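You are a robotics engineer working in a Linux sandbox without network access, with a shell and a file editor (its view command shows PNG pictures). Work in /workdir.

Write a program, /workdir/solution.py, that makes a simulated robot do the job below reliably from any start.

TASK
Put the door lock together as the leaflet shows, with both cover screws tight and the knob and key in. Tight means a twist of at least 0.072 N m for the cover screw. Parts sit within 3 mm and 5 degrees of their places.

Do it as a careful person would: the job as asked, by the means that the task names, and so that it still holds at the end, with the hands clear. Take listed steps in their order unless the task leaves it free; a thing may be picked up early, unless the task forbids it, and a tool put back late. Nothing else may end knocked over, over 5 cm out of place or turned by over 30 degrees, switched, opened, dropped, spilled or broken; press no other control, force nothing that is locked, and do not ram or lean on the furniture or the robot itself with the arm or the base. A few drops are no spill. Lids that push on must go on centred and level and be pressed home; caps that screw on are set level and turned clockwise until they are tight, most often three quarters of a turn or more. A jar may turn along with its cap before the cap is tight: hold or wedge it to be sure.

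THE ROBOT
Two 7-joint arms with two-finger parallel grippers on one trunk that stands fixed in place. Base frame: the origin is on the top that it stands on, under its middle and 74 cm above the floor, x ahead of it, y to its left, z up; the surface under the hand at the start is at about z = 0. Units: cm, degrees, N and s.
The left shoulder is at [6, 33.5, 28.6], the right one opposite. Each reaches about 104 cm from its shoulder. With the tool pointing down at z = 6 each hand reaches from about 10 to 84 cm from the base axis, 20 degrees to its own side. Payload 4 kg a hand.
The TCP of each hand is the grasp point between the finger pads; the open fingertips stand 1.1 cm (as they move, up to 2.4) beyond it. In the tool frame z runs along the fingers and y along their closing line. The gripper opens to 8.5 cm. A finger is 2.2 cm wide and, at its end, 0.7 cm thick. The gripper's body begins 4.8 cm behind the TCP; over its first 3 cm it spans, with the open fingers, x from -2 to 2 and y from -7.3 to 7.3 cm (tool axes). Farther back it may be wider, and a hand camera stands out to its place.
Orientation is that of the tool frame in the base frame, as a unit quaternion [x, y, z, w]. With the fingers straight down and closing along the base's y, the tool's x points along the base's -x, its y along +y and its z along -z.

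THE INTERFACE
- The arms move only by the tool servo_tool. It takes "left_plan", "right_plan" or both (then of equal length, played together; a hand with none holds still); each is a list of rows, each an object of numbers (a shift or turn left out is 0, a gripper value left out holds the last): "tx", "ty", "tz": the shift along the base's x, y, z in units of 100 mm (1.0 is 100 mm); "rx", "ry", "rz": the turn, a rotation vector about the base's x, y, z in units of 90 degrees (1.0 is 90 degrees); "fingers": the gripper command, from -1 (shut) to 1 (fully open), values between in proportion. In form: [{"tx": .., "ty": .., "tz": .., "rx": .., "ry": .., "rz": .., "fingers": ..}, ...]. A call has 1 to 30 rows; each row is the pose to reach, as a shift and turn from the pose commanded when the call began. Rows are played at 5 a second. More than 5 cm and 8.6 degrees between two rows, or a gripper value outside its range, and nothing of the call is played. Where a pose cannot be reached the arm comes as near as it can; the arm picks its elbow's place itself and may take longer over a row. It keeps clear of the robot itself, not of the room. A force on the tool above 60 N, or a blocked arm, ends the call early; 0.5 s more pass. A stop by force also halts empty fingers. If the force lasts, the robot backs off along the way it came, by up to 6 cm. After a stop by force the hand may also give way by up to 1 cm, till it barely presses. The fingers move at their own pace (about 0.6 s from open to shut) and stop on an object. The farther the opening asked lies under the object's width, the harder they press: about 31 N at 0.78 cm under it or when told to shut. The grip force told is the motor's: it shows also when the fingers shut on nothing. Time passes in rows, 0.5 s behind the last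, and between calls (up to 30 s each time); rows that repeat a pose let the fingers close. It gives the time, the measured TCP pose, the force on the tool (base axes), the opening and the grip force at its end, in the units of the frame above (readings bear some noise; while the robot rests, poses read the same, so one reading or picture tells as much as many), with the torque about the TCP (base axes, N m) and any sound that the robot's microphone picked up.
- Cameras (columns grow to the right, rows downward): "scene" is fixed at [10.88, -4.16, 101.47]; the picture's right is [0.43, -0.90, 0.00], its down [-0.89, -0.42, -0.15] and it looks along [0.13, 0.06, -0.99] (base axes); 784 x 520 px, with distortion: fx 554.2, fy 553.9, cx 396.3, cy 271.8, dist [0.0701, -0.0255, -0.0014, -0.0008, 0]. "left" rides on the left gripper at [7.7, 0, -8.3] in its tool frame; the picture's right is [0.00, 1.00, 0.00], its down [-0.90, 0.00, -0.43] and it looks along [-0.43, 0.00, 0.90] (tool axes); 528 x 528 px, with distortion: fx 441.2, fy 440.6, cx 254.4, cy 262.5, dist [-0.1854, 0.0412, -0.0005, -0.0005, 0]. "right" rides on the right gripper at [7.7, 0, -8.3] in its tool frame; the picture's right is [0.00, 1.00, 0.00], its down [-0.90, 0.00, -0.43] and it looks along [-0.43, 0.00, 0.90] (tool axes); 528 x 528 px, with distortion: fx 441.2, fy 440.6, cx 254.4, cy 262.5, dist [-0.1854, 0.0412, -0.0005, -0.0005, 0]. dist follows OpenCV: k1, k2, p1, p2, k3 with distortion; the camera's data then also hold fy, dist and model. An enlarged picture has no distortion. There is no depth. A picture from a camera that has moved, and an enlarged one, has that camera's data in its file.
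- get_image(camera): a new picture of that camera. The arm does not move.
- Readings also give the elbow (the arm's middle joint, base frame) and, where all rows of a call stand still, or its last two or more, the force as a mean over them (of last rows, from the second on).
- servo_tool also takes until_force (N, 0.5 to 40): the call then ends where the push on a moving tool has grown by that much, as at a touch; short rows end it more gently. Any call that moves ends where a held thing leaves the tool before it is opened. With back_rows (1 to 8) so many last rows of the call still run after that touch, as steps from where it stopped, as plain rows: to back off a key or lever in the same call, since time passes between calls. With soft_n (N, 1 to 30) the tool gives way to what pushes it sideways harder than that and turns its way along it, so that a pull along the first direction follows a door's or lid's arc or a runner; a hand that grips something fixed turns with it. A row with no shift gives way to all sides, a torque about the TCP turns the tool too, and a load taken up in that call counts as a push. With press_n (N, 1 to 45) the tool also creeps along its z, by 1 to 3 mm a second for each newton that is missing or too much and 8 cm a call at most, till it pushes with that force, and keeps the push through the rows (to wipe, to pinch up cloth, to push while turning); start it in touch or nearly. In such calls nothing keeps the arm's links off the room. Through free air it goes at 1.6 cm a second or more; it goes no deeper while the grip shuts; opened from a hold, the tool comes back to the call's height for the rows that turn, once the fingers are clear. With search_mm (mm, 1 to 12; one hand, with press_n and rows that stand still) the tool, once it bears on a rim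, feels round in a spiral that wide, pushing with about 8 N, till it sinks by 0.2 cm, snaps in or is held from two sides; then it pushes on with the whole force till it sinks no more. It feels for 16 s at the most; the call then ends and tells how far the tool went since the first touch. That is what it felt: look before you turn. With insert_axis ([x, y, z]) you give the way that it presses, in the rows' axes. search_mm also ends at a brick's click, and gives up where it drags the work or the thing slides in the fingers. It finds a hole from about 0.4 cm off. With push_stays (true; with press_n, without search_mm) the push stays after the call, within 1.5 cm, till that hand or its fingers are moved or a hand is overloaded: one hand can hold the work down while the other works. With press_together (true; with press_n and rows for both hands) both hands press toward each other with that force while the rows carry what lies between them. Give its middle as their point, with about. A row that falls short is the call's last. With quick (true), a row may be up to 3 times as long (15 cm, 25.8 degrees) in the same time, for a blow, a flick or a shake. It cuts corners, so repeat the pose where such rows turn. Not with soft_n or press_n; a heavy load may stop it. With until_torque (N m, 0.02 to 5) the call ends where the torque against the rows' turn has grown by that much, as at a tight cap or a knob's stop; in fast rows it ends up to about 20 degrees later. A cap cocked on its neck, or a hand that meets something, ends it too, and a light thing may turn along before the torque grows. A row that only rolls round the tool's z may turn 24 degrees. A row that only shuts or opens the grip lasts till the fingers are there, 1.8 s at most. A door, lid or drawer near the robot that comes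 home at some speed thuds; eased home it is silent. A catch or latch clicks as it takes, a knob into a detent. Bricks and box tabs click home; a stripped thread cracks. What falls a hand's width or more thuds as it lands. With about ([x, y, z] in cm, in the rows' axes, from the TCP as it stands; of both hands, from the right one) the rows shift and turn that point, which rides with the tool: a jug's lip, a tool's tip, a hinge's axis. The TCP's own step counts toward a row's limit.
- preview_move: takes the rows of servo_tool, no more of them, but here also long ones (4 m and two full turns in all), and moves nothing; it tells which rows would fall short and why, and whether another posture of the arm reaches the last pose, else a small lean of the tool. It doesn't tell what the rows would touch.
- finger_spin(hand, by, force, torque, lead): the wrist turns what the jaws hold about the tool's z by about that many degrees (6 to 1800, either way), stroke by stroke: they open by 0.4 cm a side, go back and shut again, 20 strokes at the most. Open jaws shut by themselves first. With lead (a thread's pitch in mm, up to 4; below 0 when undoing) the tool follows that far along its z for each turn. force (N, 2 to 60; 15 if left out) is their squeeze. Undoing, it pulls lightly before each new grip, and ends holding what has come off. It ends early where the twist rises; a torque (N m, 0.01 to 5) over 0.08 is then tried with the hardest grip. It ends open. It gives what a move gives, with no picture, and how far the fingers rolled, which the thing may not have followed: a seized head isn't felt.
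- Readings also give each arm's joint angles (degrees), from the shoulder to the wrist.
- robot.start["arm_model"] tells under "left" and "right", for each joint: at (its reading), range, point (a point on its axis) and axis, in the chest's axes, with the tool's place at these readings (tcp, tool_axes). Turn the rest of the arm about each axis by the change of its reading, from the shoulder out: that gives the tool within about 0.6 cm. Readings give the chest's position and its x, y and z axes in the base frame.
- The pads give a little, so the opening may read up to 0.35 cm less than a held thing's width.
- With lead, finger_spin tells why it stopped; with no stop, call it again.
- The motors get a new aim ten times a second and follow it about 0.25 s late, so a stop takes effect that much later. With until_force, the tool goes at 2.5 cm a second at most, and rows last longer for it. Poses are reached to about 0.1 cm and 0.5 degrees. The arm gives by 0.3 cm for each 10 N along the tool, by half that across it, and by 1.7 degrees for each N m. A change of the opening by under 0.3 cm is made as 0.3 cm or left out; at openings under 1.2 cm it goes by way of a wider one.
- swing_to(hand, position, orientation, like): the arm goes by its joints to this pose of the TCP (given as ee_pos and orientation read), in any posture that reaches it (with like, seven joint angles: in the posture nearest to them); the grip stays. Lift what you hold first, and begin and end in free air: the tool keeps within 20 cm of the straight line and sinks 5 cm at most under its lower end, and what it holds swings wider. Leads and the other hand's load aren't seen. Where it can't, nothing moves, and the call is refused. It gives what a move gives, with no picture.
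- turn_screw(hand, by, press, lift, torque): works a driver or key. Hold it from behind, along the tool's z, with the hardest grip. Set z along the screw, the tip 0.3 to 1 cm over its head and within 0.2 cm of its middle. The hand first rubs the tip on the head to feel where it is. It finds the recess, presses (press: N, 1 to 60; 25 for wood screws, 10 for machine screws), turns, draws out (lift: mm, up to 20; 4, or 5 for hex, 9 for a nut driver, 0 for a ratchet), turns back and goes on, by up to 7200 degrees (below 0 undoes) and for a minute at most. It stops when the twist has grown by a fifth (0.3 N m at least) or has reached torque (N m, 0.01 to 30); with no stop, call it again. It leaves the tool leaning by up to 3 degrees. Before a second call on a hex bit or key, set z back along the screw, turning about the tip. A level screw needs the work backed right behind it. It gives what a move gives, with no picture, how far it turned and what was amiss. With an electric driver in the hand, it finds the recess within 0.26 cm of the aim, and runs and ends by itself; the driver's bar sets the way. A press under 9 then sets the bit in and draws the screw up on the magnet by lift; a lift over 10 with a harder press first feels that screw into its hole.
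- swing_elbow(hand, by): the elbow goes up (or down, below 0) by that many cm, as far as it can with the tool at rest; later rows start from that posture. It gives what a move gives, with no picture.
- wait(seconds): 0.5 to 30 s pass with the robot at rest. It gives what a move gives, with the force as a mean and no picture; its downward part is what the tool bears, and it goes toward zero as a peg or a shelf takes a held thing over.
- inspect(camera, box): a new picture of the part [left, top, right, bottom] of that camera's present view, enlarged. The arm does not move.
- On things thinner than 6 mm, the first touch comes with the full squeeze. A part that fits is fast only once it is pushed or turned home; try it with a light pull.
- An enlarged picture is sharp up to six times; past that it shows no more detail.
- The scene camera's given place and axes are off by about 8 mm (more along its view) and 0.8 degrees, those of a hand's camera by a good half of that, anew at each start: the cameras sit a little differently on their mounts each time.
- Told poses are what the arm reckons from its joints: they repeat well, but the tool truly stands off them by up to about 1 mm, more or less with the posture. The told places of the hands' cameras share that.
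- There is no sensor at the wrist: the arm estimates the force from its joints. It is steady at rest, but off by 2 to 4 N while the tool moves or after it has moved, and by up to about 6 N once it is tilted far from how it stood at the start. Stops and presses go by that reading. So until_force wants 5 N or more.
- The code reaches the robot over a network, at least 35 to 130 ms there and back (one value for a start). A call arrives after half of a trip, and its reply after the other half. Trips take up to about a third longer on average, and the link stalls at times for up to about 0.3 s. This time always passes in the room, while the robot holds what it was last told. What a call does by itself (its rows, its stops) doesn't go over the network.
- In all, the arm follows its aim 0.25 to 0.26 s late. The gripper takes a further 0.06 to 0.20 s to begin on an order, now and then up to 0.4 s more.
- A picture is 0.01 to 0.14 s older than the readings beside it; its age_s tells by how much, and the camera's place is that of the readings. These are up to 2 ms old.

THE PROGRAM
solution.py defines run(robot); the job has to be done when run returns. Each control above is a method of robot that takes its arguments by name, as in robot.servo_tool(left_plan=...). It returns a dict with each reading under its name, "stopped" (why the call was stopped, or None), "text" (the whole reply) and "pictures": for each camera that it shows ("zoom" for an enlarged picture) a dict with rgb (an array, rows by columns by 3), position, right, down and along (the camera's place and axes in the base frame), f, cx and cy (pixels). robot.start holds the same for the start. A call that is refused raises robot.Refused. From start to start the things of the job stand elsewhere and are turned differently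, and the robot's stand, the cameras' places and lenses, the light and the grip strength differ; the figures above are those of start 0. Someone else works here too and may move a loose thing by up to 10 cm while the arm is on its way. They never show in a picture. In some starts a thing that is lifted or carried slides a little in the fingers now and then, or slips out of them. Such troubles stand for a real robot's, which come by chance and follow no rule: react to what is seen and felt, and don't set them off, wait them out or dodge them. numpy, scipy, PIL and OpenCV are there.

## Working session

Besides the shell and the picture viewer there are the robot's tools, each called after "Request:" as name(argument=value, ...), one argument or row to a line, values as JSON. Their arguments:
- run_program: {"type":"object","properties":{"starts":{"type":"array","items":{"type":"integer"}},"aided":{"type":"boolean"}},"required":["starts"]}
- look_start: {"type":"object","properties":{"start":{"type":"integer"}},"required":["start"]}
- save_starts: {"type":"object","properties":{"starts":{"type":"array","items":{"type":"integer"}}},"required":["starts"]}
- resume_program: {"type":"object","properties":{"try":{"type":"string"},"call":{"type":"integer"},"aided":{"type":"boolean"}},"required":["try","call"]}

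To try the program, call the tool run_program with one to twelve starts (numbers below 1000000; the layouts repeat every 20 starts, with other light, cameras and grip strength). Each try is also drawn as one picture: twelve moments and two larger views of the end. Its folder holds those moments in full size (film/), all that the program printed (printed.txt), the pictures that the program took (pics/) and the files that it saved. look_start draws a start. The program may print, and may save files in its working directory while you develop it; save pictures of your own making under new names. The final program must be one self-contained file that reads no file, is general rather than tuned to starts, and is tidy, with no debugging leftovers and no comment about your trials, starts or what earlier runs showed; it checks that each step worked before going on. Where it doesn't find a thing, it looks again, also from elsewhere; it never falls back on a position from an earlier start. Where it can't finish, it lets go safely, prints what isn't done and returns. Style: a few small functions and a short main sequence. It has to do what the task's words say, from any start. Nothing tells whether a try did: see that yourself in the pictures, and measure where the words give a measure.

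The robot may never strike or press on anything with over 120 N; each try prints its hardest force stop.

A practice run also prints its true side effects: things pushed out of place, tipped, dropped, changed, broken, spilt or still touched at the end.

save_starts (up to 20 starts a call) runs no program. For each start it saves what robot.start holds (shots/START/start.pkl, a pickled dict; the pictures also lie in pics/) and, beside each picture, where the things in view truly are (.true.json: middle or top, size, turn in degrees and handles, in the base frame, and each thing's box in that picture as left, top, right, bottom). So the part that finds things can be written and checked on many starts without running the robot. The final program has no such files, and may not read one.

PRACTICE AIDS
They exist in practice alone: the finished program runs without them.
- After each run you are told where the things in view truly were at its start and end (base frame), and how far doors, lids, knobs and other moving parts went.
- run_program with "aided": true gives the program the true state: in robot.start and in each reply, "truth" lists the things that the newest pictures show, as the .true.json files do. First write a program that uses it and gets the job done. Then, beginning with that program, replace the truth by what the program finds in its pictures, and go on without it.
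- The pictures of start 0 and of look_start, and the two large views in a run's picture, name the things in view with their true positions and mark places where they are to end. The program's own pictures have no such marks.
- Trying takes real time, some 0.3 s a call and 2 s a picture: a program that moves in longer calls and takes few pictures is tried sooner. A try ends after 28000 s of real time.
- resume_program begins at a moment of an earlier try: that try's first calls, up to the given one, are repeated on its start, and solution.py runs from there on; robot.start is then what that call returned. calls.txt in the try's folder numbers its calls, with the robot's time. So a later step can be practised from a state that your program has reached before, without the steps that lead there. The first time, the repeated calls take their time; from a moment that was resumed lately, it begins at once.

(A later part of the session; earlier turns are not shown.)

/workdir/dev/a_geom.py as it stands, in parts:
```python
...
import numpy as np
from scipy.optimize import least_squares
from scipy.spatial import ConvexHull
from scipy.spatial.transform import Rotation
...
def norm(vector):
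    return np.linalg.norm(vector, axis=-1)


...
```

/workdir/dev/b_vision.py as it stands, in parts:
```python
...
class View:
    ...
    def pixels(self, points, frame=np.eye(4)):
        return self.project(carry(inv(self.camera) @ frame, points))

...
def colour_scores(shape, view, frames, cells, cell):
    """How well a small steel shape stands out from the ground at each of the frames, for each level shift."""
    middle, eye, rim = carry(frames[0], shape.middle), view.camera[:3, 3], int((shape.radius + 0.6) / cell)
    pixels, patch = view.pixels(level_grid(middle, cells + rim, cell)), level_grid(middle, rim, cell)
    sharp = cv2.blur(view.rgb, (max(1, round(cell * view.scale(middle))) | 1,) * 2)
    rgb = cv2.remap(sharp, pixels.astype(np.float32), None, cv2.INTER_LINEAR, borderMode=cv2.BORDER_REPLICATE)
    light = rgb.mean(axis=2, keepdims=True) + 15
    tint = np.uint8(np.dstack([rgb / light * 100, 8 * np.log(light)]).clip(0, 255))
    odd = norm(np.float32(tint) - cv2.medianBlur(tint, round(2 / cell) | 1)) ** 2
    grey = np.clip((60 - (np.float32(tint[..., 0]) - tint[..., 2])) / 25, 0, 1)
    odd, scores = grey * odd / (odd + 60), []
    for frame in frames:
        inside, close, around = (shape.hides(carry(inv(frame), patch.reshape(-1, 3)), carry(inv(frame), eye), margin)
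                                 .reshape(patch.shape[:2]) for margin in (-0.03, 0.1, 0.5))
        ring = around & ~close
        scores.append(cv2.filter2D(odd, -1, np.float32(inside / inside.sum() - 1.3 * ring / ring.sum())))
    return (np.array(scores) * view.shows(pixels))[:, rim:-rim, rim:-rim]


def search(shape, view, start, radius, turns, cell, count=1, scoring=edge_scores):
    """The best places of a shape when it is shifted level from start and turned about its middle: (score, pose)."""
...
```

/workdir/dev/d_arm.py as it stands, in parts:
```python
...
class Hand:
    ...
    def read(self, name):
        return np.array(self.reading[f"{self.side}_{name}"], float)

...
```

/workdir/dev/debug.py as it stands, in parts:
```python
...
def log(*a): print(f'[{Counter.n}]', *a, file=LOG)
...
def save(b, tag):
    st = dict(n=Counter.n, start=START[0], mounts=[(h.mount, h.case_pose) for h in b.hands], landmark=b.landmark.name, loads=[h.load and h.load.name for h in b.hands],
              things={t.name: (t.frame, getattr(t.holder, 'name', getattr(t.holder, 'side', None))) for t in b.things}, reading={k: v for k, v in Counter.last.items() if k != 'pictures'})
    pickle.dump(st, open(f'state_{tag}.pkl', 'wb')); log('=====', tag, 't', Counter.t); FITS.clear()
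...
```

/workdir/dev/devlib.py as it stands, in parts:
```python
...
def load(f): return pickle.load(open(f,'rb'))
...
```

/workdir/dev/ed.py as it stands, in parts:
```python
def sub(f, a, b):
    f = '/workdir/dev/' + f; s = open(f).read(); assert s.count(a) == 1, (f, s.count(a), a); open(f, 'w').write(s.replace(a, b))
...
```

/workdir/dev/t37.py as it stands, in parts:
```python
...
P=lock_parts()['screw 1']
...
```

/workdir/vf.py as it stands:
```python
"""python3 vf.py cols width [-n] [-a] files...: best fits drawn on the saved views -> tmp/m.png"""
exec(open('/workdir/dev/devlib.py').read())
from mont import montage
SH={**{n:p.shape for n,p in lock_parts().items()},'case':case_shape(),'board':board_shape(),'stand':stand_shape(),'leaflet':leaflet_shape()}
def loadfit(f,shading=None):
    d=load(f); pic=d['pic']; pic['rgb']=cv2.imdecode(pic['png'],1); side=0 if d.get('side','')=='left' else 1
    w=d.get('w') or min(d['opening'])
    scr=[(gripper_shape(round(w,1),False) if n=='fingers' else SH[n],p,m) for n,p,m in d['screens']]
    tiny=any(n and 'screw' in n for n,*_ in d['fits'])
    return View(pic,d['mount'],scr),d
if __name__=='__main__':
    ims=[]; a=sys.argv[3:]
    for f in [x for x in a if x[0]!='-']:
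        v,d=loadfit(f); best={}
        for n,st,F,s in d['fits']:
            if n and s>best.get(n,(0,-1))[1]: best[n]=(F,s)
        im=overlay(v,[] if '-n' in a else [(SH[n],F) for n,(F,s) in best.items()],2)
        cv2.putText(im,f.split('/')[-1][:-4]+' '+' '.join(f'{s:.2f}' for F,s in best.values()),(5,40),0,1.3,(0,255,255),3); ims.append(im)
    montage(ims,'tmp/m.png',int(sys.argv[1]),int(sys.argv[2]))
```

```bash
cd /workdir && cat dev/h_handling.py dev/i_moves.py dev/j_steps.py dev/z_main.py
```

```text
# ---------------------------------------------------------------- choosing a grip

SPARE_SPOTS = [(-6, 14), (2, 14), (-6, 23), (1, 23), (11, 23)]
LEANS_AFTER_RIGHTING = np.array([33, 27, 40])
EASY_ENOUGH = 3.2
ROOM_TO_GRIP, ROOM_TO_LET_GO = 1.6, 0.45


@dataclasses.dataclass
class Move:
    """A way to take a part and bring it to a goal (case frame)."""
    cost: float
    hand: Hand
    hold: Hold
    yaw: float
    lean: float
    goal: np.ndarray = None
    opening: float = FULL_OPENING

    def tool(self, frame):
        return self.hold.tool(frame, self.yaw, self.lean)


def room_at(bench, part, hold, tool, opening):
    """How freely the gripper comes down to this pose."""
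    gripper = gripper_shape(round(opening, 1))
    return min(bench.clearance(gripper, raised(tool, height), [part]) for height in (0.35 * hold.low, 1, 2.5, 5))


def effort(hand, tool):
    """A cost that grows steeply as the arm's joints near their limits at this pose."""
    strain = max(*hand.strains([tool, raised(tool, 8)]), 0.7)
    stretched = max(hand.strains([raised(tool, 22)])) > 1.3
    return strain + 10 * max(0, strain - 0.92) + 0.5 * stretched if strain < 1.04 else np.inf


def setbacks(part, hand, hold, tool):
    """A cost for a grip that is like the ones that have failed at this place."""
    offs = [(other is hand, way is hold, as_six(inv(missed) @ tool)) for other, way, missed in part.missed]
    return sum(0.4 * same_hold + 1.5 * (same_hand and norm(off[3:]) < 25)
               for same_hand, same_hold, off in offs if norm(off[:3]) < 3)


def moves(bench, part, start, goals, aside):
    """The moves from start to one of the goals (cost, pose) that the arms can reach, with the tool's two poses."""
    for hold, hand in itertools.product(part.holds, bench.hands if goals else []):
        if not hold.suits(start) or hold.rough and not aside:
            continue
        righting = on_its_side(start) and not on_its_side(goals[0][1])
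        leans = tilt_of(start) - LEANS_AFTER_RIGHTING if righting else hold.leans
        for yaw, lean in itertools.product(hold.headings(start), leans):
            taking = hold.tool(start, yaw, lean)
            least = effort(hand, taking)
            fixed = (abs(lean - leans[0]) / 80 + norm(start[:3, 3] - hand.shoulder) / 300
                     + 0.3 * (hold.rough + hold.low) + setbacks(part, hand, hold, taking))
            for onward, goal in goals if least < np.inf else []:
                setting = bench.case.pose @ goal @ inv(start) @ taking
                cost = (max(least, effort(hand, setting)) + norm((setting @ hand.eye - bench.case.pose)[:2, 3]) / 50
                        + abs(hand.posture(taking)[6] - hand.posture(setting)[6]) / 1500)
                if cost < np.inf:
                    yield Move(fixed + cost + onward, hand, hold, yaw, lean, goal), taking, setting


def plan(bench, part, start, goals, aside=False):
    """The easiest move of the part from start to one of the goals for which the gripper has room, or None."""
    options = sorted(moves(bench, part, start, goals, aside), key=lambda option: option[0].cost)
    for penalty, extra, margin in ((0, ROOM_TO_GRIP, 0.3), (0.3, 0.9, 0.2), (0.6, 0.9, 0.05), (1, 0.6, -0.05)):
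        cramped = set()
        for move, taking, setting in options:
            width = move.hold.width
            if (id(taking) in cramped or room_at(bench, part, move.hold, taking, width + extra) < margin
                    or room_at(bench, part, move.hold, taking, width - 0.3) < -0.1):
                cramped.add(id(taking))
            elif room_at(bench, part, move.hold, setting, width + ROOM_TO_LET_GO) > min(margin, 0.05):
                return dataclasses.replace(move, cost=move.cost + penalty, opening=width + extra)
    return None


def free_places(bench, part, rest):
    """Places on the board (case frame) with room for the part to lie in this rest."""
    for (x, y), yaw in itertools.product(SPARE_SPOTS, range(0, 360, 45)):
        place = pose((x, y, 0), yaw) @ shift(*-carry(rest, part.shape.middle)[:2]) @ rest
        frame = bench.case.pose @ place
        if (bench.clearance(part.shape, frame, [part, bench.board]) > 1.5
                and bench.clearance(part.shape, raised(frame, 0.4), [part]) > 0.3):
            yield place


def stages(bench, part, rest, goals, aside=False):
    """Free places (cost, pose) from which the part, laid there in this rest, can go on to the goals."""
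    return [(move.cost, place) for place in (free_places(bench, part, rest) if goals else [])
            if (move := plan(bench, part, bench.case.pose @ place, goals, aside))]


def next_move(bench, part):
    """The part's next move: to its seat, or else to a place that allows a better grip. None if there is none."""
    goals = [(0, goal) for goal in part.goals()]
    direct = plan(bench, part, part.pose, goals)
    if direct and direct.cost < EASY_ENOUGH:
        return direct
    present = min(part.rests, key=lambda rest: norm(rest[2, :3] - part.pose[2, :3]))
    onward = stages(bench, part, present, goals) or stages(bench, part, part.rests[0], goals)
    anywhere = [(2, place) for place in free_places(bench, part, raised(part.pose, 0.3 - part.skin[:, 2].min()))]
    detour = (plan(bench, part, part.pose, onward, aside=True)
              or plan(bench, part, part.pose, stages(bench, part, present, onward, aside=True), aside=True)
              or plan(bench, part, part.pose, anywhere, aside=True))
    return min(filter(None, (direct, detour)), key=lambda move: move.cost, default=None)


# ---------------------------------------------------------------- picking and placing

HELD = (0.15, 0.06, 0.04, 1, 2, 1.5)
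SLIPPED = (0.3, 0.1, 0.3, 6, 8, 3)
FACE_ON = (0.1, 0.1, 0.02, 0.3, 0.3, 3)


def reach_down(hand, grip, beyond):
    """Lowers the open fingers to the grip, or up to beyond it, and tells whether they got there."""
    for _ in range(2):
        hand.creep([raised(grip, -beyond)])
        if hand.pose[2, 3] < grip[2, 3] + 0.2:
            return True
    return False


def approach(bench, part, move):
    """Brings the open fingers by sight just above the part: how far above its grip, or None if that fails."""
    hand, grip = move.hand, move.tool(part.pose)
    clear = part.skin[:, 2].max() - carry(grip, gripper_shape(round(move.opening, 1)).skin)[:, 2].min() + 0.8
    if not bench.travel(hand, raised(grip, clear + 5), move.opening):
        return None
    for slack in (2.0, 0.5):
        middle, tilt = part.middle, tilt_of(part.pose)
        found, _ = examine(bench, hand, part, part.pose, slack, GLIMPSED)
        part.pose = None if found is None or is_a_twin(bench, part, found) else found
        if part.frame is None or norm(part.middle - middle) > 1.2 or abs(tilt_of(found) - tilt) > 15:
            return None
        hand.move(raised(move.tool(part.pose), clear), step=1.5)
    return clear


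def pick(bench, part, move):
    """Takes hold of the part and tells whether that worked."""
    hand, hold, planned = move.hand, move.hold, move.tool(part.pose)
    if clear := approach(bench, part, move):
        if reach_down(hand, move.tool(part.pose), 0.3 * hold.low):
            hand.set_opening(0)
            if hold.fits(hand.opening):
                hand.load, hand.hold = part, hold
                part.hand_to(hand)
                part.frame = shift(y=-carry(part.frame, hold.pinch)[1]) @ part.frame
                return True
        let_go(bench, hand, move.opening, clear)
    part.missed.append((hand, hold, planned))
    return False


def let_go(bench, hand, opening, rise):
    if hand.load:
        hand.load.hand_to(bench.case)
        hand.load = None
    hand.set_opening(opening)
    hand.move(raised(hand.pose, rise), step=1.0)


def fit_in_fingers(hand, view):
    """The pose of the held part, which may have slid or tipped in the fingers, and the share of edges met."""
    part = hand.load
    if part.tiny:
        return locate_face_on(part.shape, view, part.pose, 0.5, range(-9, 10, 3), FACE_ON)
    pivot = hand.pose @ shift(*carry(part.frame, hand.hold.pinch))
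    freedom = np.array([1, 1, 1, 1, 1, 1 if part.period == 360 else 0.05])
    found, share = best_fit(refine(part.shape, view, part.pose, HELD * freedom, reach, pivot) for reach in (0.12, 0.3))
    if share > 0.7:
        return found, share
    slides = itertools.product((-0.3, 0, 0.3), [0], (0, 0.4), (-12, 0, 12) if part.period == 360 else [0],
                               (-10, 0, 10), [0])
    starts = [pivot @ motion(slide) @ inv(pivot) @ found for slide in slides]
    slid = best_fit(refine(part.shape, view, start, SLIPPED * freedom, 0.3, pivot) for start in starts)
    return slid if slid[1] > share + 0.15 else (found, share)


def measure(bench, hand):
    """Measures the lock and the held part from the same place."""
    part = hand.load
    if not part.hides_lock:
        register(bench, hand)
    found, share = fit_in_fingers(hand, bench.look(hand, part.skin, 0.8))
    if share > 0.4:
        part.pose = found


def tool_for(bench, hand, goal, *offset):
    """The tool's pose that has its load at this offset from a goal."""
    return bench.case.pose @ shift(*offset) @ goal @ inv(hand.load.frame)


def best_goal(bench, hand, goals):
    """The goal to which the hand brings its load most easily."""
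    def cost(goal):
        tool = tool_for(bench, hand, goal)
        room = room_at(bench, hand.load, hand.hold, tool, hand.opening + ROOM_TO_LET_GO)
        return effort(hand, tool) + norm(as_six(inv(hand.pose) @ tool)[3:]) / 600 - 3 * min(room, 0.3)

    return min(goals, key=cost)


def line_up(bench, hand, goal, x, y, height):
    """Brings the load by sight to this offset from the goal."""
    for _ in range(3):
        bench.bring(hand, tool_for(bench, hand, goal, x, y, height + 1.5))
        measure(bench, hand)
        if hand.is_at(tool_for(bench, hand, goal, x, y, height + 1.5)):
            break
    hand.move(tool_for(bench, hand, goal, x, y, height), step=0.5)
    measure(bench, hand)
    hand.move(tool_for(bench, hand, goal, x, y, height), step=0.5)


def is_at(bench, part, goal):
    """Whether the part is at this pose (case frame)."""
    goal = bench.case.pose @ goal
    off, axes = part.middle - carry(goal, part.shape.middle), (goal - part.pose)[:3, 0 if part.period == 360 else 2:3]
    return norm(off[:2]) < part.play[0] and abs(off[2]) < part.play[1] and np.degrees(norm(axes.T).max()) < 3.5


def height_over(bench, hand, goal):
    return (hand.pose - tool_for(bench, hand, goal))[2, 3]


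def tap_around(bench, hand, goal, radius):
    """Taps the load down at spots around the goal, farther out along the camera's line of sight, till it goes in."""
    centre, gaze = np.zeros(2), (inv(bench.case.pose) @ hand.pose @ hand.eye)[:2, 2]
    stretch = np.eye(2) + np.outer(gaze, gaze)
    for tap in [centre, *circle(0, 0, radius, 7)[[0, 3, 6, 2, 5, 1, 4]] @ stretch]:
        height, spot = height_over(bench, hand, goal), centre + tap
        if height < 0.08:
            break
        hand.creep([tool_for(bench, hand, goal, *spot, height + 0.3)], force=10)
        hand.creep([tool_for(bench, hand, goal, *spot, -0.15)])
        if height_over(bench, hand, goal) < height - 0.15:
            centre = spot


def lower(bench, hand, goal, radius):
    """Lowers the load to the goal, and searches within radius for the way in where it meets something."""
    hand.creep([tool_for(bench, hand, goal, *offset) for offset in [*hand.load.way_in, (0, 0, -0.1)]])
    if not hand.load.hides_lock:
        return tap_around(bench, hand, goal, radius)
    for _ in range(3):
        if height_over(bench, hand, goal) > 0.03:
            hand.feel_in()


def set_down(bench, hand, goal):
    """Lays the held part on the board."""
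    part = hand.load
    bench.bring(hand, tool_for(bench, hand, goal, 0, 0, 1.5))
    hand.creep([tool_for(bench, hand, goal, 0, 0, -0.3 if hand.hold.rough else -0.05)])
    let_go(bench, hand, hand.opening + ROOM_TO_GRIP, 6)
    part.pose = bench.rested(part, part.pose)


def place(bench, hand, goals):
    """Brings the held part to one of the goals and lets go."""
    part = hand.load
    goal, (x, y, lowest) = best_goal(bench, hand, goals), [*part.way_in, (0, 0, 0)][0]
    entry = next((height for height in np.arange(lowest + 0.3, 9, 0.1)
                  if bench.clearance(part.shape, bench.case.pose @ shift(x, y, height) @ goal, [part]) > 0.2), 9)
    for radius in (0.12, 0.18, 0.09, 0.15, 0.24):
        line_up(bench, hand, goal, x, y, entry)
        lower(bench, hand, goal, radius)
        measure(bench, hand)
        if is_at(bench, part, goal) and height_over(bench, hand, goal) < (0.15 if part.hides_lock or part.tiny else 0.25):
            let_go(bench, hand, hand.hold.width + ROOM_TO_LET_GO, entry + 4)
            part.pose = bench.rested(part, part.pose)
            return
        hand.move(raised(hand.pose, entry - height_over(bench, hand, goal)), step=0.5)
    raise Unfinished(f"the {part.name} does not go in")


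# ---------------------------------------------------------------- the steps of the job

SCREW_LENGTH, DRIVEN_TIP = 2.2, 3.12


def places_around(bench, spot, turn=0):
    """Where to look from for a part last seen at this spot, with another order for each turn."""
    near = spot[:2] + np.roll([(0, 0), *circle(0, 0, 6, 3)], -turn, axis=0)
    return [*near[:3], bench.case.middle[:2], *np.roll(LOOKOUTS, -turn, axis=0)]


def take(bench, part):
    """Finds the part and picks it up; returns the move that it is picked up for."""
    lookouts = LOOKOUTS
    for attempt in range(10):
        if part.frame is None:
            look_for(bench, part, lookouts)
        lookouts = places_around(bench, part.middle, attempt)
        if not (move := next_move(bench, part)):
            part.frame = None
            continue
        bench.work_with(move.hand)
        if part.hides_lock:
            bench.travel(move.hand, raised(bench.case.pose @ move.goal @ inv(part.pose) @ move.tool(part.pose), 2))
            register(bench, move.hand)
        if pick(bench, part, move):
            return move
    raise Unfinished(f"the {part.name} could not be picked up")


def find_fallen(bench, hand):
    """Finds the part that has left the hand: in its seat, if it fell there, or else wherever it lies."""
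    part, seat = hand.load, bench.case.pose @ hand.load.seat
    spot, over_seat = part.middle, norm((part.pose - seat)[:2, 3]) < 2
    let_go(bench, hand, hand.hold.width + ROOM_TO_GRIP, 2)
    part.frame = None
    if over_seat:
        part.pose = look_closely(bench, hand, part, seat)
    if part.frame is None:
        look_for(bench, part, places_around(bench, spot))


def find_square(bench, hand):
    """Measures, over the bare board, how the square spindle of the held knob is turned."""
    knob, spindle = hand.load, spindle_shape()
    for x, y in ((0, 14), (-4, 20), (4, 12)):
        goal = best_goal(bench, hand, [pose((x, y, 4), yaw) for yaw in range(0, 360, 30)])
        bench.bring(hand, tool_for(bench, hand, goal))
        measure(bench, hand)
        view = View(hand.picture(carry(knob.pose, spindle.skin), 0.6), hand.mount)
        found, share = best_fit(locate(spindle, view, [knob.pose], 0.6, range(turn, turn + 15, 3), LYING)
                                for turn in range(0, 90, 15))
        if share > 0.55:
            knob.pose = knob.pose @ pose(yaw=heading((inv(knob.pose) @ found)[:, 0]))
            return


def check_seat(bench, hand, part):
    """Looks where the part lies that has just been let go; if it does not seem to be in its seat, looks again."""
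    expected = part.frame
    register(bench, hand)
    part.pose, _ = examine(bench, hand, part, bench.case.pose @ expected, 0.5)
    if part.frame is None or not is_at(bench, part, part.seat):
        part.frame = None
        part.pose = look_closely(bench, hand, part, bench.case.pose @ expected)


def fit(bench, part):
    """Brings a part to its seat, by way of a new grip if need be, and sees that it lies there."""
    for _ in range(10):
        move = take(bench, part)
        try:
            if norm((move.goal - part.seat)[:2, 3]) > 1:
                set_down(bench, move.hand, move.goal)
                continue
            if part.name == "knob":
                find_square(bench, move.hand)
            place(bench, move.hand, part.goals())
            check_seat(bench, move.hand, part)
        except Dropped:
            find_fallen(bench, move.hand)
        if part.frame is not None and is_at(bench, part, part.seat):
            part.frame = part.seat
            return
    raise Unfinished(f"the {part.name} could not be fitted")


def tighten(bench, hand, screw):
    """Runs a screw down with the driver in the hand, till the clutch lets go with the head on the cover."""
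    head = best_goal(bench, hand, [screw.seat @ pose((0, 0, SCREW_LENGTH), yaw) for yaw in range(0, 360, 20)])
    for _ in range(4):
        line_up(bench, hand, head, 0, 0, 0.6)
        tight = hand.run_driver()
        measure(bench, hand)
        down = (inv(bench.case.pose) @ hand.load.pose)[2, 3] < DRIVEN_TIP
        hand.move(raised(hand.pose, 2.5), step=1.0)
        if tight and down:
            return
    raise Unfinished(f"{screw.name} is not tight")


def drive_screws(bench):
    """Takes the driver, tightens both screws and puts it back where it stood."""
    driver = bench.parts["driver"]
    hand = take(bench, driver).hand
    stood = driver.pose
    for name in ("screw 1", "screw 2"):
        tighten(bench, hand, bench.parts[name])
    place(bench, hand, [inv(bench.case.pose) @ raised(stood, driver.drop)])


def look_around(bench):
    find_case(bench)
    for hand in bench.hands:
        calibrate(bench, hand)
    bench.parts["knob"].frame = None
    survey(bench)


def put_cover_on(bench):
    fit(bench, bench.parts["cover"])
    bench.landmark = bench.parts["cover"]


def job(bench):
    """The steps in the leaflet's order: what is to be done, and the function that does it."""
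    def fitting(*names):
        return [(name, functools.partial(fit, bench, bench.parts[name])) for name in names]

    return [("finding the parts", functools.partial(look_around, bench)),
            *fitting("dead bolt", "lever 1", "lever 2", "lever 3", "follower", "latch"),
            ("cover", functools.partial(put_cover_on, bench)), *fitting("screw 1", "screw 2"),
            ("tightening", functools.partial(drive_screws, bench)), *fitting("knob", "key")]


def withdraw(bench):
    """Lays down what a hand still holds, and takes both hands away from the work."""
    for hand in bench.hands:
        with contextlib.suppress(Dropped):
            if hand.load:
                hand.creep([raised(hand.pose, bench.case.pose[2, 3] - hand.load.skin[:, 2].min() - BOARD_TOP)])
        if hand.load:
            let_go(bench, hand, hand.opening + ROOM_TO_GRIP, 5)
    for hand in bench.hands:
        bench.park(hand)


def run(robot):
    bench = Bench(robot)
    steps = job(bench)
    try:
        while steps:
            steps[0][1]()
            del steps[0]
        print("The lock is put together.")
    except (Unfinished, Dropped, robot.Refused) as trouble:
        print(f"Stopped: {trouble}. Not done: {', '.join(name for name, _ in steps)}.")
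    withdraw(bench)
```

```bash
cd /workdir && cat dev/debug.py dev/exp11.py dev/t39.py dev/ed.py; cat sm.py; cat build.sh
```

```text
import pickle, time, os, sys, traceback
np.set_printoptions(suppress=True, linewidth=200)
LOG = open('log.txt','a', buffering=1)
PREVIEW_UNCOUNTED = 0
class Counter:
    n = 0; t = 0
    def __init__(s, r): s._r = r; s.start = r.start; s.Refused = r.Refused
    def __getattr__(s, k):
        f = getattr(s._r, k)
        def g(**a):
            Counter.n += 1
            try: r = f(**a)
            except s.Refused as e: log('  REFUSED', k, str(e)[:150]); raise
            if k == 'preview_move':
                if 'short' in r['text']: log('  PREVIEW', r['text'][:170])
                Counter.n -= PREVIEW_UNCOUNTED; return r
            Counter.t = r.get('t', Counter.t); Counter.last = r
            if r.get('stopped'): log('  STOP', k, str(r['stopped'])[:90])
            return r
        return g
def log(*a): print(f'[{Counter.n}]', *a, file=LOG)
def six(F): return ' '.join(f'{v:.2f}' for v in as_six(F)[:3]) + ' | ' + ' '.join(f'{v:.1f}' for v in as_six(F)[3:])
def dump(name, v, **more):
    pickle.dump(dict(mount=v.mount, pic=v.picture, **more), open(name+'.pkl','wb'))
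def _wrap(owner, name, after):
    old = owner[name] if isinstance(owner, dict) else getattr(owner, name)
    def new(*a, **k):
        r = old(*a, **k); after(r, *a, **k); return r
    if isinstance(owner, dict): owner[name] = new
    else: setattr(owner, name, new)
def _moved(h, T, what):
    e = as_six(inv(T)@h.pose); d = int(np.abs(h.read('joint angles')-h.posture(h.pose)).max())
    if norm(e[:3]) > .25 or norm(e[3:]) > 1 or d > 45: log(what, h.side[0], np.round(T[:3,3],1), 'err %.2f %.1f'%(norm(e[:3]),norm(e[3:])), h.read('joint angles').round().astype(int), 'drift', d)
G = globals(); B = [None]; FITS = []
_wrap(Bench, 'travel', lambda r, b, h, T, *a, **k: _moved(h, T, 'travel'))
def _refined(r, shape, view, frame, *a, **k): FITS.append((shape, [view], frame, r))
_wrap(G, 'refine', _refined)
def _keep(tag):
    if not os.path.isdir('fits'): os.mkdir('fits')
    names = {id(t.shape): t.name for t in B[0].things}; by = {}
    for shape, views, start, (F, s) in FITS:
        for v in views:
            d = by.setdefault(id(v), dict(mount=v.mount, pic=v.picture, fits=[], screens=[(names.get(id(a), 'fingers'), p, m) for a, p, m in v.screens], opening=[h.opening for h in B[0].hands], case=B[0].case.pose, w=min(B[0].hands, key=lambda h: norm(h.pose[:3, 3] - v.told[:3, 3])).opening))
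            d['fits'].append((names.get(id(shape)), start, F, s))
    for i, d in enumerate(by.values()):
        pic = dict(d['pic']); pic['png'] = cv2.imencode('.png', pic.pop('rgb'))[1]; d['pic'] = pic
        pickle.dump(d, open(f'fits/{Counter.n:03d}_{tag}{i}.pkl', 'wb'))
    S = [s for *_, (F, s) in FITS]; FITS.clear()
    return ' '.join(f'{s:.2f}' for s in S) if len(S) < 3 else f'{S[0]:.2f} ({len(S)}: {max(S):.2f}) {S[-1]:.2f}'
def _examined(r, b, h, part, guess, *a):
    FITS[:] = [f for f in FITS if f[0] is part.shape]; sh = _keep('ex'); r, q = r
    log('examine', part.name, h.side[0], sh, six(inv(b.case.pose) @ (guess if r is None else r)), 'NO' if r is None else '%.2f' % q)
_wrap(G, 'examine', _examined)
_old_measure = measure
def measure(b, h, *a, **k):
    FITS.clear(); c0, f0 = b.case.pose, h.load.frame; part = h.load
    r = _old_measure(b, h, *a, **k)
    log('measure', _keep('me'), 'hand', six(inv(f0) @ part.frame), ' off', six(inv(b.case.pose @ part.seat) @ part.pose), 'w %.2f' % h.opening)
    return r
_wrap(G, 'next_move', lambda r, b, part: log('PLAN', part.name, six(inv(b.case.pose) @ part.pose), '->', *((r.goal[:2, 3].round(1), r.hand.side, 'hold', [id(x) for x in part.holds].index(id(r.hold)), np.round([r.yaw, r.lean, r.opening, r.cost], 1)) if r else ['NONE'])))
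_wrap(G, 'pick', lambda r, b, part, *a: log('pick', r, 'w', [round(h.opening, 2) for h in b.hands]))
_old_open = Hand.set_opening
def _open(h, w):
    _old_open(h, w)
    if w == 0: log('shut', h.opening, h.read('grasp_force'))
Hand.set_opening = _open
_old_creep = Hand.creep
def _creep(h, T, *a, **k):
    s = h.pose; r = _old_creep(h, T, *a, **k); d = B[0].case.pose[:3, :3].T @ (h.pose - T[-1])[:3, 3]
    log('creep %.2f' % (s - T[-1])[2, 3], r, 'left', d.round(2), 'F', h.read('ft_force')); return r
Hand.creep = _creep
_old_feel = Hand.feel_in
def _feel(h):
    s = h.pose; _old_feel(h); log('feel went', (h.pose - s)[:3, 3].round(2), 'F', h.read('ft_force'))
Hand.feel_in = _feel
_wrap(Hand, 'run_driver', lambda r, h: log('driver', r, h.reading['stopped'], h.reading.get('heard')))
_old_fallen = find_fallen
def find_fallen(b, h):
    log('DROPPED', h.load.name, six(inv(b.case.pose) @ h.load.pose), 'w', h.opening, h.reading.get('heard')); return _old_fallen(b, h)
_old_register = register
def register(b, h):
    FITS.clear(); c0 = b.case.pose; r = _old_register(b, h); log(' reg', _keep('rg'), six(inv(c0) @ b.case.pose)); return r
def save(b, tag):
    st = dict(n=Counter.n, start=START[0], mounts=[(h.mount, h.case_pose) for h in b.hands], landmark=b.landmark.name, loads=[h.load and h.load.name for h in b.hands],
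              things={t.name: (t.frame, getattr(t.holder, 'name', getattr(t.holder, 'side', None))) for t in b.things}, reading={k: v for k, v in Counter.last.items() if k != 'pictures'})
    pickle.dump(st, open(f'state_{tag}.pkl', 'wb')); log('=====', tag, 't', Counter.t); FITS.clear()
START = [None]
def begin(robot):
    """A bench, from the saved state named in /workdir/resume.txt when this is a resumed try."""
    r = Counter(robot); name = open('/workdir/resume.txt').read().strip() if robot.start['t'] > 0 else None
    if not name:
        START[0] = robot.start; B[0] = Bench(r); return B[0], None
    st = pickle.load(open(name, 'rb')); r.start = START[0] = st['start']; b = B[0] = Bench(r); Counter.n = st['n']; Counter.last = st['reading']
    by = {**{t.name: t for t in b.things}, **{h.side: h for h in b.hands}, None: None}
    for h, m, l in zip(b.hands, st['mounts'], st['loads']): (h.mount, h.case_pose), h.load, h.reading = m, by[l], {**st['reading'], **robot.start}
    st['things'].setdefault('leaflet', st['things']['board'])
    for t in b.things: t.frame, t.holder = st['things'][t.name][0], by[st['things'][t.name][1]]
    b.landmark = by[st['landmark']]
    return b, name.split('state_')[1][:-4]

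def run(robot):
    b, done = begin(robot)
    steps = [(n.replace(' ', ''), f) for n, f in job(b)]
    if done: steps = steps[[n for n, _ in steps].index(done) + 1:]
    try:
        for n, f in steps:
            f(); save(b, n)
        print('all done')
    except (Unfinished, Dropped) as e:
        print('unfinished', n, repr(e)); log('unfinished', n, repr(e)); return
    for h in b.hands: b.park(h)
exec(open('/workdir/dev/t37.py').read().rsplit("if __name__",1)[0])
exec(open('/workdir/dev/t24.py').read().rsplit("if __name__",1)[0])
from scipy.ndimage import median_filter
LW=float(os.environ.get('LW',8)); C0=float(os.environ.get('C0',60))
def line_scores(shape, view, frames, cells, cell):
    middle, eye, rim = carry(frames[0], shape.middle), view.camera[:3, 3], int((shape.radius + 0.6) / cell)
    pixels, patch = view.pixels(level_grid(middle, cells + rim, cell)), level_grid(middle, rim, cell)
    sharp = cv2.blur(view.rgb, (max(1, round(cell * view.scale(middle))) | 1,) * 2)
    rgb = cv2.remap(sharp, pixels.astype(np.float32), None, cv2.INTER_LINEAR, borderMode=cv2.BORDER_REPLICATE)
    light = rgb.mean(axis=2, keepdims=True) + 15
    tint = np.float32(np.dstack([rgb / light * 100, LW * np.log(light)]))
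    grounds = [np.dstack([median_filter(layer, size, mode="nearest") for layer in tint.transpose(2,0,1)]) for size in ((round(6 / cell), 1), (1, round(6 / cell)))]
    if SQ: grounds.append(cv2.medianBlur(np.uint8(tint.clip(0,255)), round(2 / cell) | 1))
    odd = norm(tint - grounds).min(axis=0) ** 2
    grey = np.clip((60 - tint[..., 0] + tint[..., 2]) / 25, 0, 1)
    odd, scores = grey * odd / (odd + C0), []
    for frame in frames:
        inside, close, around = (shape.hides(carry(inv(frame), patch.reshape(-1, 3)), carry(inv(frame), eye), margin)
                                 .reshape(patch.shape[:2]) for margin in (-0.03, 0.1, 0.5))
        ring = around & ~close
        scores.append(cv2.filter2D(odd, -1, np.float32(inside / inside.sum() - 1.3 * ring / ring.sum())))
    return (np.array(scores) * view.shows(pixels))[:, rim:-rim, rim:-rim]
if __name__=='__main__':
  for f in '035_start11/049_left 035_start5/093_right 035_start6/051_left 035_start6/089_right 036_start14/068_left 036_start14/102_right 036_start2/050_left 036_start2/087_right 036_start13/091_right 036_start15/085_right'.split():
    r='runs/'+f.split('/')[0]; k=int(r.split('start')[1]); T=[]; f=r+'/pics/'+f.split('/')[1]
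    for t in truths(k):
        if t['name']=='cover screw' and all(norm(np.array(t['centre'])-q)>.3 for q in T): T.append(np.array(t['centre']))
    st=load(r+'/state_findingtheparts.pkl'); b=restore(r+'/state_findingtheparts.pkl')
    v=View(picture(f),st['mounts']['right' in f][0]); o=[]
    vis=[t for t in T if v.shows(v.pixels(t[None])[0],8) and max(abs((t-v.camera[:3,3])[:2]))<23]
    for SQ,LW,C0 in ((1,8,60),(0,8,60),(1,16,60),(1,16,30)):
        rest=P.rests[0]; off=v.camera[:2,3]-carry(rest,P.shape.middle)[:2]; t0=time.time()
        C=search(P.shape,v,shift(*off,1)@rest,24,P.turns(rest,.125),.125,16,line_scores); t0=time.time()-t0
        C=[(s,F) for s,F in C if b.clearance(P.shape,raised(F,.3),[b.parts['screw 1'],b.parts['screw 2'],b.leaflet])>-0.1]
        o.append(' '.join(next((f'{i}:{s:.2f}' for i,(s,F) in enumerate(C) if norm((carry(F,P.shape.middle)-t)[:2])<1.0),'--') for t in vis))
    print(f[5:].replace('/pics',''),' | '.join(o),round(t0,1))
def sub(f, a, b):
    f = '/workdir/dev/' + f; s = open(f).read(); assert s.count(a) == 1, (f, s.count(a), a); open(f, 'w').write(s.replace(a, b))
def cut(f, a, b, new):
    f = '/workdir/dev/' + f; s = open(f).read(); i = s.index(a); j = s.index(b, i + 1) if b else len(s); open(f, 'w').write(s[:i] + new + s[j:])
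"""python3 sm.py runs/NNN_*: one line a run: per step the calls, picks (failed), creeps stopped, low shares, drops"""
import sys,re
for r in sys.argv[1:]:
    out=[]; n0=0; c=dict(p=0,f=0,s=0,l=0,D=0,N=0,F=0,T=0)
    for l in open(r+'/log.txt'):
        m=re.match(r'\[(\d+)\] +(.*)',l)
        if not m: continue
        n,t=int(m[1]),m[2]
        if t.startswith('pick True'): c['p']+=1
        if t.startswith('pick False'): c['f']+=1
        if t.startswith('creep') and 'False' in t: c['s']+=1
        if t.startswith('measure') and '(' in t and float(re.search(r': ([\d.]+)\)',t)[1])<.6: c['l']+=1
        if t.startswith('DROPPED'): c['D']+=1
        if t.startswith('examine') and t.endswith('NO'): c['N']+=1
        if t.startswith('STOP') and 'was asked' not in t and 'twist' not in t and 'left the tool' not in t: c['F']+=1
        if t.startswith('travel') and float(t.split('err ')[1].split()[0])>.5: c['T']+=1
        if t.startswith(('=====','unfinished')):
            w=t.split(); f=''.join(f'{k}{v}' for k,v in c.items() if v and (k,v)!=('p',1))
            out.append(('' if t[0]=='=' else 'FAIL ')+w[1][:3]+(w[1][-1] if w[1][-1].isdigit() else '')+(':'+f if f else '')); c=dict.fromkeys(c,0)
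    print(r.split('/')[-1],n,' '.join(out))
#!/bin/bash
# ./build.sh [files in dev to append]  (default: the final sequence)
cd /workdir/dev
if [ $# -eq 0 ]; then cat [a-y]_*.py z_main.py > ../solution.py; else cat [a-y]_*.py "$@" > ../solution.py; fi
python3 -m py_compile ../solution.py && wc -l ../solution.py
```

```bash
cd /workdir && cat dev/t37.py; echo ------; cat dev/t36.py; echo ------; cat dev/t24.py; echo ------; cat dev/t35.py
```

```text
exec(open('/workdir/vf.py').read().split("if __name__")[0])
import time,os
from PIL import Image
def picture(f):
    j=json.load(open(f+'.json')); j={k:(np.array(v) if isinstance(v,list) else v) for k,v in j.items()}
    j['rgb']=cv2.cvtColor(cv2.imread(f+'.png'),cv2.COLOR_BGR2RGB); return j
LW,C0,MIX=float(os.environ.get('LW',14)),float(os.environ.get('C0',30)),float(os.environ.get('MIX',0.3))
def new_scores(shape, view, frames, cells, cell):
    middle, eye, rim = carry(frames[0], shape.middle), view.camera[:3, 3], int((shape.radius + 0.6) / cell)
    pixels, patch = view.pixels(level_grid(middle, cells + rim, cell)), level_grid(middle, rim, cell)
    sharp = cv2.blur(view.rgb, (max(1, round(cell * view.scale(middle))) | 1,) * 2)
    rgb = cv2.remap(sharp, pixels.astype(np.float32), None, cv2.INTER_LINEAR, borderMode=cv2.BORDER_REPLICATE)
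    light = np.float32(rgb.mean(axis=2, keepdims=True) + 15)
    tint, scores = np.dstack([rgb / light * 100, LW * np.log(light)]), []
    for frame in frames:
        spots = carry(inv(frame), patch.reshape(-1, 3))
        inside, close, around = (shape.hides(spots, carry(inv(frame), eye), margin) for margin in (-0.03, 0.1, 0.42))
        x, y = ((patch - middle).reshape(-1, 3) @ pose(yaw=heading(frame[:, 2]))[:3, :2]).T
        sides = [(abs(y) < 0.25) & (x > 0), (abs(y) < 0.25) & (x < 0), (abs(x) < 1) & (y > 0), (abs(x) < 1) & (y < 0)]
        own, *others = (cv2.filter2D(tint, -1, np.float32(area / area.sum()).reshape(patch.shape[:2]))
                        for area in [inside, *(side & around & ~close for side in sides)])
        odd = ((own - np.array(others)) ** 2).sum(axis=3)
        least = odd.min(axis=0)
        scores.append(least / (least + C0 + MIX * odd[2:].min(axis=0)) * (1 + MIX) * np.clip((60 - own[..., 0] + own[..., 2]) / 25, 0, 1))
    return (np.array(scores) * view.shows(pixels))[:, rim:-rim, rim:-rim]
P=lock_parts()['screw 1']
if __name__=='__main__':
    out=load('tmp/screws.pkl'); R=[]
    for f,F,sh,dist,z,ok in out[::2]:
        v,d=loadfit(f); o=[]
        for sc in (colour_scores,new_scores):
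            (s,near),=search(P.shape,v,F,0.08,[0],0.08,1,sc); o.append(s)
        R.append((dist<.7,z>30,sh,*o))
    R=np.array(R,float); pos=(R[:,0]>0)|((R[:,3]>.76)&(R[:,2]>.5)&(R[:,4]>.7)); Q=np.sqrt(R[:,2]*R[:,4].clip(0)); R=np.c_[R,Q]
    for k,n in ((2,'share'),(3,'old'),(4,'new'),(5,'both')):
        print(n,'pos',np.percentile(R[pos,k],[0,3,10,25,50]).round(2),'neg',np.percentile(R[~pos,k],[50,75,90,97,100]).round(2))
    def patch(v,F,px=50):
        u=np.arange(-0.8,3.0,1/px); w=np.arange(-1,1,1/px); ax=F[:3,2]; side=np.cross((0,0,1),ax); side/=norm(side)
        Q=F[:3,3]+u[None,:,None]*ax+w[:,None,None]*side
        return cv2.remap(v.rgb,v.pixels(Q).astype(np.float32),None,cv2.INTER_LINEAR)
    ims=[]
    for i in [*[i for i in np.argsort(R[:,5]) if pos[i]][:20],*[i for i in np.argsort(-R[:,5]) if not pos[i]][:30]]:
        o=out[::2][i]; v,d=loadfit(o[0]); im=cv2.cvtColor(patch(v,o[1]),cv2.COLOR_RGB2BGR); cv2.putText(im,'%.2f s%.2f o%.2f'%(R[i,4],R[i,2],R[i,3]),(2,14),0,.5,(0,255,0) if pos[i] else (0,0,255),2); ims.append(im)
    cv2.imwrite('tmp/m.png',np.vstack([np.hstack(ims[i:i+10]) for i in range(0,len(ims),10)]))
------
"""collect screw sightings -> tmp/screws.pkl"""
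exec(open('/workdir/vf.py').read().split("if __name__")[0])
import os
import re
out=[]
for r in sorted(glob.glob('runs/03[0-9]_start*')):
    if not os.path.exists(r+'/log.txt'): continue
    k=int(r.split('start')[1]); T=[np.array(t['centre']) for t in truths(k) if t['name']=='cover screw']
    for l in open(r+'/log.txt'):
        m=re.match(r'\[(\d+)\] examine screw',l)
        if not m: continue
        f=f"{r}/fits/{int(m[1]):03d}_ex0.pkl"
        if not os.path.exists(f): continue
        d=load(f); n,s,F,sh=max(d['fits'],key=lambda x:x[3])
        if tilt_of(F)<40: continue
        mid=carry(F,(0,0,1.1)); dist=min(norm((mid-t)[:2]) for t in T)
        out.append((f,F,sh,dist,d['pic']['position'][2],'NO' not in l))
pickle.dump(out,open('tmp/screws.pkl','wb'))
print(len(out),sum(o[3]<.7 for o in out),sum(o[3]<.7 and o[4]>30 for o in out),sum(o[3]>.7 and o[5] for o in out),sum(o[3]<.7 and not o[5] for o in out))
def patch(v,F,px=50):
    u=np.arange(-0.8,3.0,1/px); w=np.arange(-1,1,1/px); ax=F[:3,2]; side=np.cross((0,0,1),ax); side/=norm(side)
    P=F[:3,3]+u[None,:,None]*ax+w[:,None,None]*side
    return cv2.remap(v.rgb,v.pixels(P).astype(np.float32),None,cv2.INTER_LINEAR)
pos=[o for o in out if o[3]<.7 and o[4]>30][::2][:40]; neg=sorted([o for o in out if o[3]>.7 and o[4]>30],key=lambda o:-o[2])[:50]
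ims=[]
for o in pos+neg:
    v,d=loadfit(o[0]); im=cv2.cvtColor(patch(v,o[1]),cv2.COLOR_RGB2BGR); cv2.putText(im,'%.2f'%o[2],(2,14),0,.5,(0,255,0) if o[3]<.7 else (0,0,255),2); ims.append(im)
ims+=[ims[0]*0]*(-len(ims)%10)
cv2.imwrite('tmp/m.png',np.vstack([np.hstack(ims[i:i+10]) for i in range(0,len(ims),10)]))
------
exec(open('/workdir/dev/t10.py').read().split("if __name__")[0])
def restore(f):
    st=load(f); r=FakeRobot(0); r.start=st['start']; b=Bench(r); by={**{t.name:t for t in b.things},None:None}
    st['things'].setdefault('leaflet',st['things']['board'])
    for t in b.things: t.frame,t.holder=st['things'][t.name][0],by[st['things'][t.name][1]]
    return b
def show(b,n,tag=''):
    p=b.parts[n]; t=time.time(); m=next_move(b,p)
    print(tag,n,(inv(b.case.pose)@p.pose)[:2,3].round(1),m and (m.goal[:2,3].round(1),m.hand.side,[id(x) for x in p.holds].index(id(m.hold)),np.round([m.yaw,m.lean,m.opening,m.cost],1)),round(time.time()-t,1))
if __name__=='__main__':
    b=restore('runs/030_start2/state_cover.pkl'); show(b,'screw 1'); show(b,'screw 2')
    b=restore('runs/030_start5/state_screw1.pkl'); show(b,'screw 2')
    b=restore('runs/030_start7/state_follower.pkl'); show(b,'latch')
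    b=restore('runs/030_start4/state_findingtheparts.pkl'); show(b,'dead bolt'); b.parts['dead bolt'].frame=pose((-16.58,6.75,-1.05),125); show(b,'dead bolt')
    for n in list(b.parts)[1:]: show(b,n); b.parts[n].frame=b.parts[n].seat
------
exec(open('/workdir/dev/t24.py').read().rsplit("if __name__",1)[0])
from mont import montage
def picture(f):
    j=json.load(open(f+'.json')); j={k:(np.array(v) if isinstance(v,list) else v) for k,v in j.items()}
    j['rgb']=cv2.cvtColor(cv2.imread(f+'.png'),cv2.COLOR_BGR2RGB); return j
if __name__=='__main__':
    run,state,name=sys.argv[1:4]; ims=[]
    b=restore(f'runs/{run}/state_{state}.pkl'); st=load(f'runs/{run}/state_{state}.pkl')
    for h,m in zip(b.hands,st['mounts']): h.mount,h.case_pose=m
    p=b.parts[name]; p.frame=None
    for f in sys.argv[4:]:
        h=b.hands['right' in f]; pic=picture(f'runs/{run}/pics/{f}')
        v=View(pic,h.mount,[(t.shape,t.pose,t.fringe) for t in b.known()]); t=time.time(); v.ignore_known_edges()
        C=list(itertools.islice(candidates(b,p,v,True),8)); print(f,'time',round(time.time()-t,1))
        for c in C:
            F,s=recognise(b,p,v,c,0.8,16)
            print('  ',as_six(inv(b.case.pose)@c).round(1),'->',as_six(inv(b.case.pose)@F).round(1),round(s,2))
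        im=overlay(v,[(p.shape,c) for c in C[:3]],2); ims.append(im)
    montage(ims,'tmp/m.png',len(ims),1800//max(2,len(ims)))
```

```bash
cd /workdir && cat > /tmp/e1.py <<'EOF'
exec(open('/workdir/dev/ed.py').read())
sub('a_geom.py','from scipy.optimize import least_squares\n','from scipy.ndimage import median_filter\nfrom scipy.optimize import least_squares\n')
sub('b_vision.py','''    tint = np.uint8(np.dstack([rgb / light * 100, 8 * np.log(light)]).clip(0, 255))
    odd = norm(np.float32(tint) - cv2.medianBlur(tint, round(2 / cell) | 1)) ** 2
    grey = np.clip((60 - (np.float32(tint[..., 0]) - tint[..., 2])) / 25, 0, 1)
    odd, scores = grey * odd / (odd + 60), []
''','''    tint = np.float32(np.dstack([rgb / light * 100, 16 * np.log(light)]))
    grounds = [median_filter(tint, round(6 / cell), mode="nearest", axes=axis) for axis in (0, 1)]
    odd, grey = norm(tint - grounds).min(axis=0) ** 2, np.clip((60 - tint[..., 0] + tint[..., 2]) / 25, 0, 1)
    odd, scores = grey * odd / (odd + 30), []
''')
EOF
python3 /tmp/e1.py && ./build.sh debug.py exp11.py && python3 -c "import scipy; print(scipy.__version__)"
cat > dev/t40.py <<'EOF'
exec(open('/workdir/dev/t37.py').read().rsplit("if __name__",1)[0])
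out=load('tmp/screws.pkl'); R=[]
for f,F,sh,dist,z,ok in out:
    v,d=loadfit(f)
    (s,near),=search(P.shape,v,F,0.08,[0],0.08,1,colour_scores)
    R.append((dist<.7,z>30,sh,s,ok))
R=np.array(R,float); np.save('tmp/R40.npy',R)
pos=R[:,0]>0
for far in (0,1):
  for n,x in (('share',R[:,2]),('col',R[:,3]),('mean',(R[:,2]+R[:,3])/2),('geo',np.sqrt(R[:,2]*R[:,3].clip(0)))):
    m=R[:,1]==far
    print(far,n,'pos',(pos&m).sum(),np.percentile(x[pos&m],[0,3,10,25,50]).round(2),'neg',(~pos&m).sum(),np.percentile(x[~pos&m],[50,75,90,97,100]).round(2))
def patch(v,F,px=50):
    u=np.arange(-0.8,3.0,1/px); w=np.arange(-1,1,1/px); ax=F[:3,2]; side=np.cross((0,0,1),ax); side/=norm(side)
    Q=F[:3,3]+u[None,:,None]*ax+w[:,None,None]*side
    return cv2.remap(v.rgb,v.pixels(Q).astype(np.float32),None,cv2.INTER_LINEAR)
ims=[]; Q=(R[:,2]+R[:,3])/2
for i in [*[i for i in np.argsort(Q) if pos[i]][:20],*[i for i in np.argsort(-Q) if not pos[i]][:40]]:
    o=out[i]; v,d=loadfit(o[0]); im=cv2.cvtColor(patch(v,o[1]),cv2.COLOR_RGB2BGR); cv2.putText(im,'s%.2f c%.2f %s'%(R[i,2],R[i,3],'F' if R[i,1] else 'N'),(2,14),0,.5,(0,255,0) if pos[i] else (0,0,255),2); ims.append(im)
cv2.imwrite('tmp/m.png',np.vstack([np.hstack(ims[i:i+10]) for i in range(0,len(ims),10)]))
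EOF
time python3 dev/t40.py
```

```text
1800 ../solution.py
1.16.1
0 share pos 79 [0.   0.59 0.62 0.65 0.7 ] neg 106 [0.68 0.74 0.79 0.87 0.96]
0 col pos 79 [0.47 0.53 0.6  0.74 0.83] neg 106 [0.87 0.91 0.94 0.96 0.96]
0 mean pos 79 [0.28 0.56 0.65 0.71 0.77] neg 106 [0.77 0.81 0.85 0.88 0.93]
0 geo pos 79 [0.   0.56 0.65 0.71 0.76] neg 106 [0.76 0.81 0.84 0.88 0.93]
1 share pos 92 [0.38 0.44 0.51 0.58 0.63] neg 380 [0.38 0.46 0.54 0.64 0.83]
1 col pos 92 [0.52 0.67 0.77 0.81 0.86] neg 380 [0.43 0.66 0.74 0.78 0.92]
1 mean pos 92 [0.48 0.57 0.67 0.7  0.74] neg 380 [0.4  0.5  0.57 0.7  0.82]
1 geo pos 92 [0.48 0.56 0.66 0.69 0.73] neg 380 [0.37 0.47 0.56 0.69 0.82]
real	0m26.015s
user	0m24.444s
sys	0m1.202s
```

View /workdir/tmp/m.png

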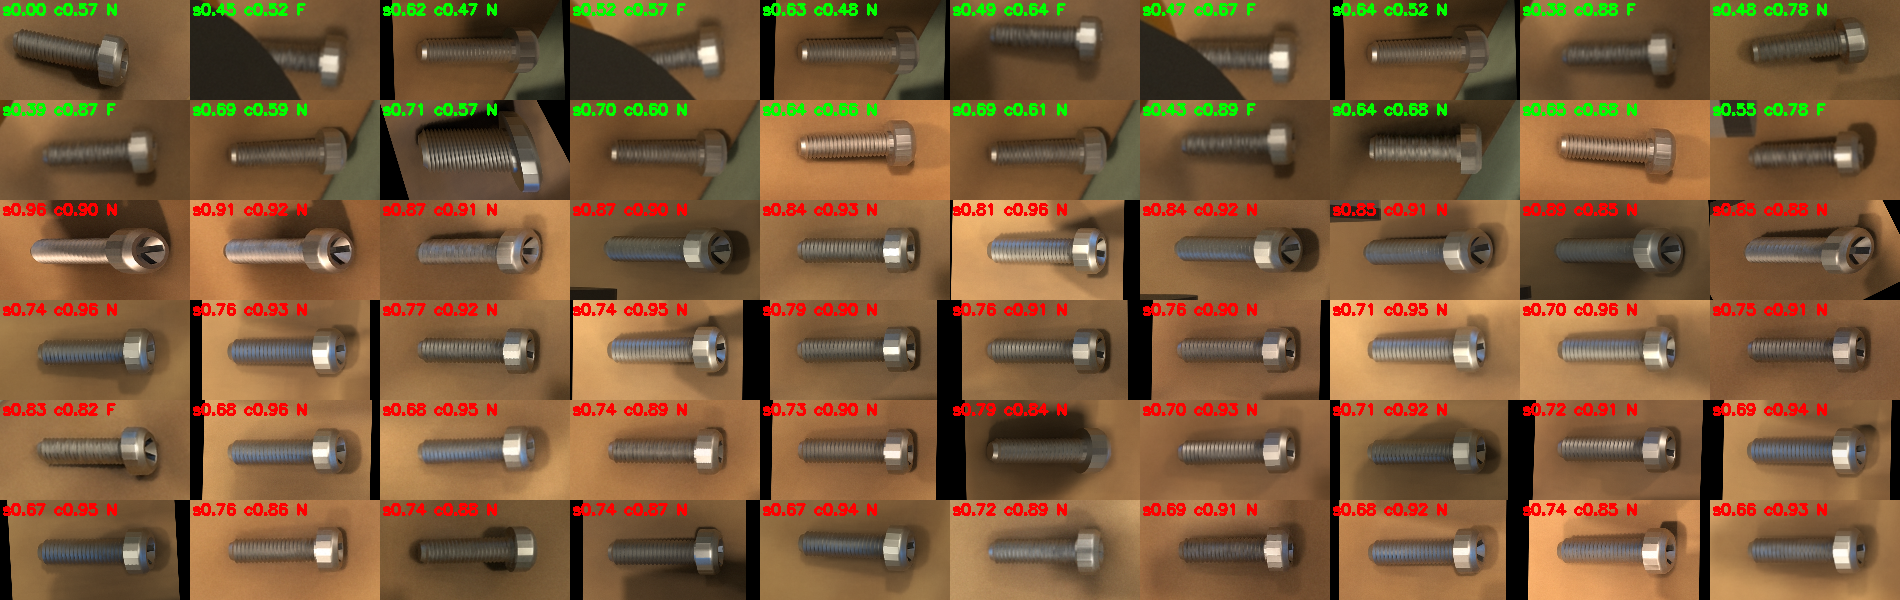

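```bash
cd /workdir && sed -i 's/if pos\[i\]\]\[:20\]/if pos[i] and R[i,1]][:10]/; s/if not pos\[i\]\]\[:40\]/if not pos[i] and R[i,1]][:60]/' dev/t40.py && python3 dev/t40.py >/dev/null
```

```text
(no output)
```

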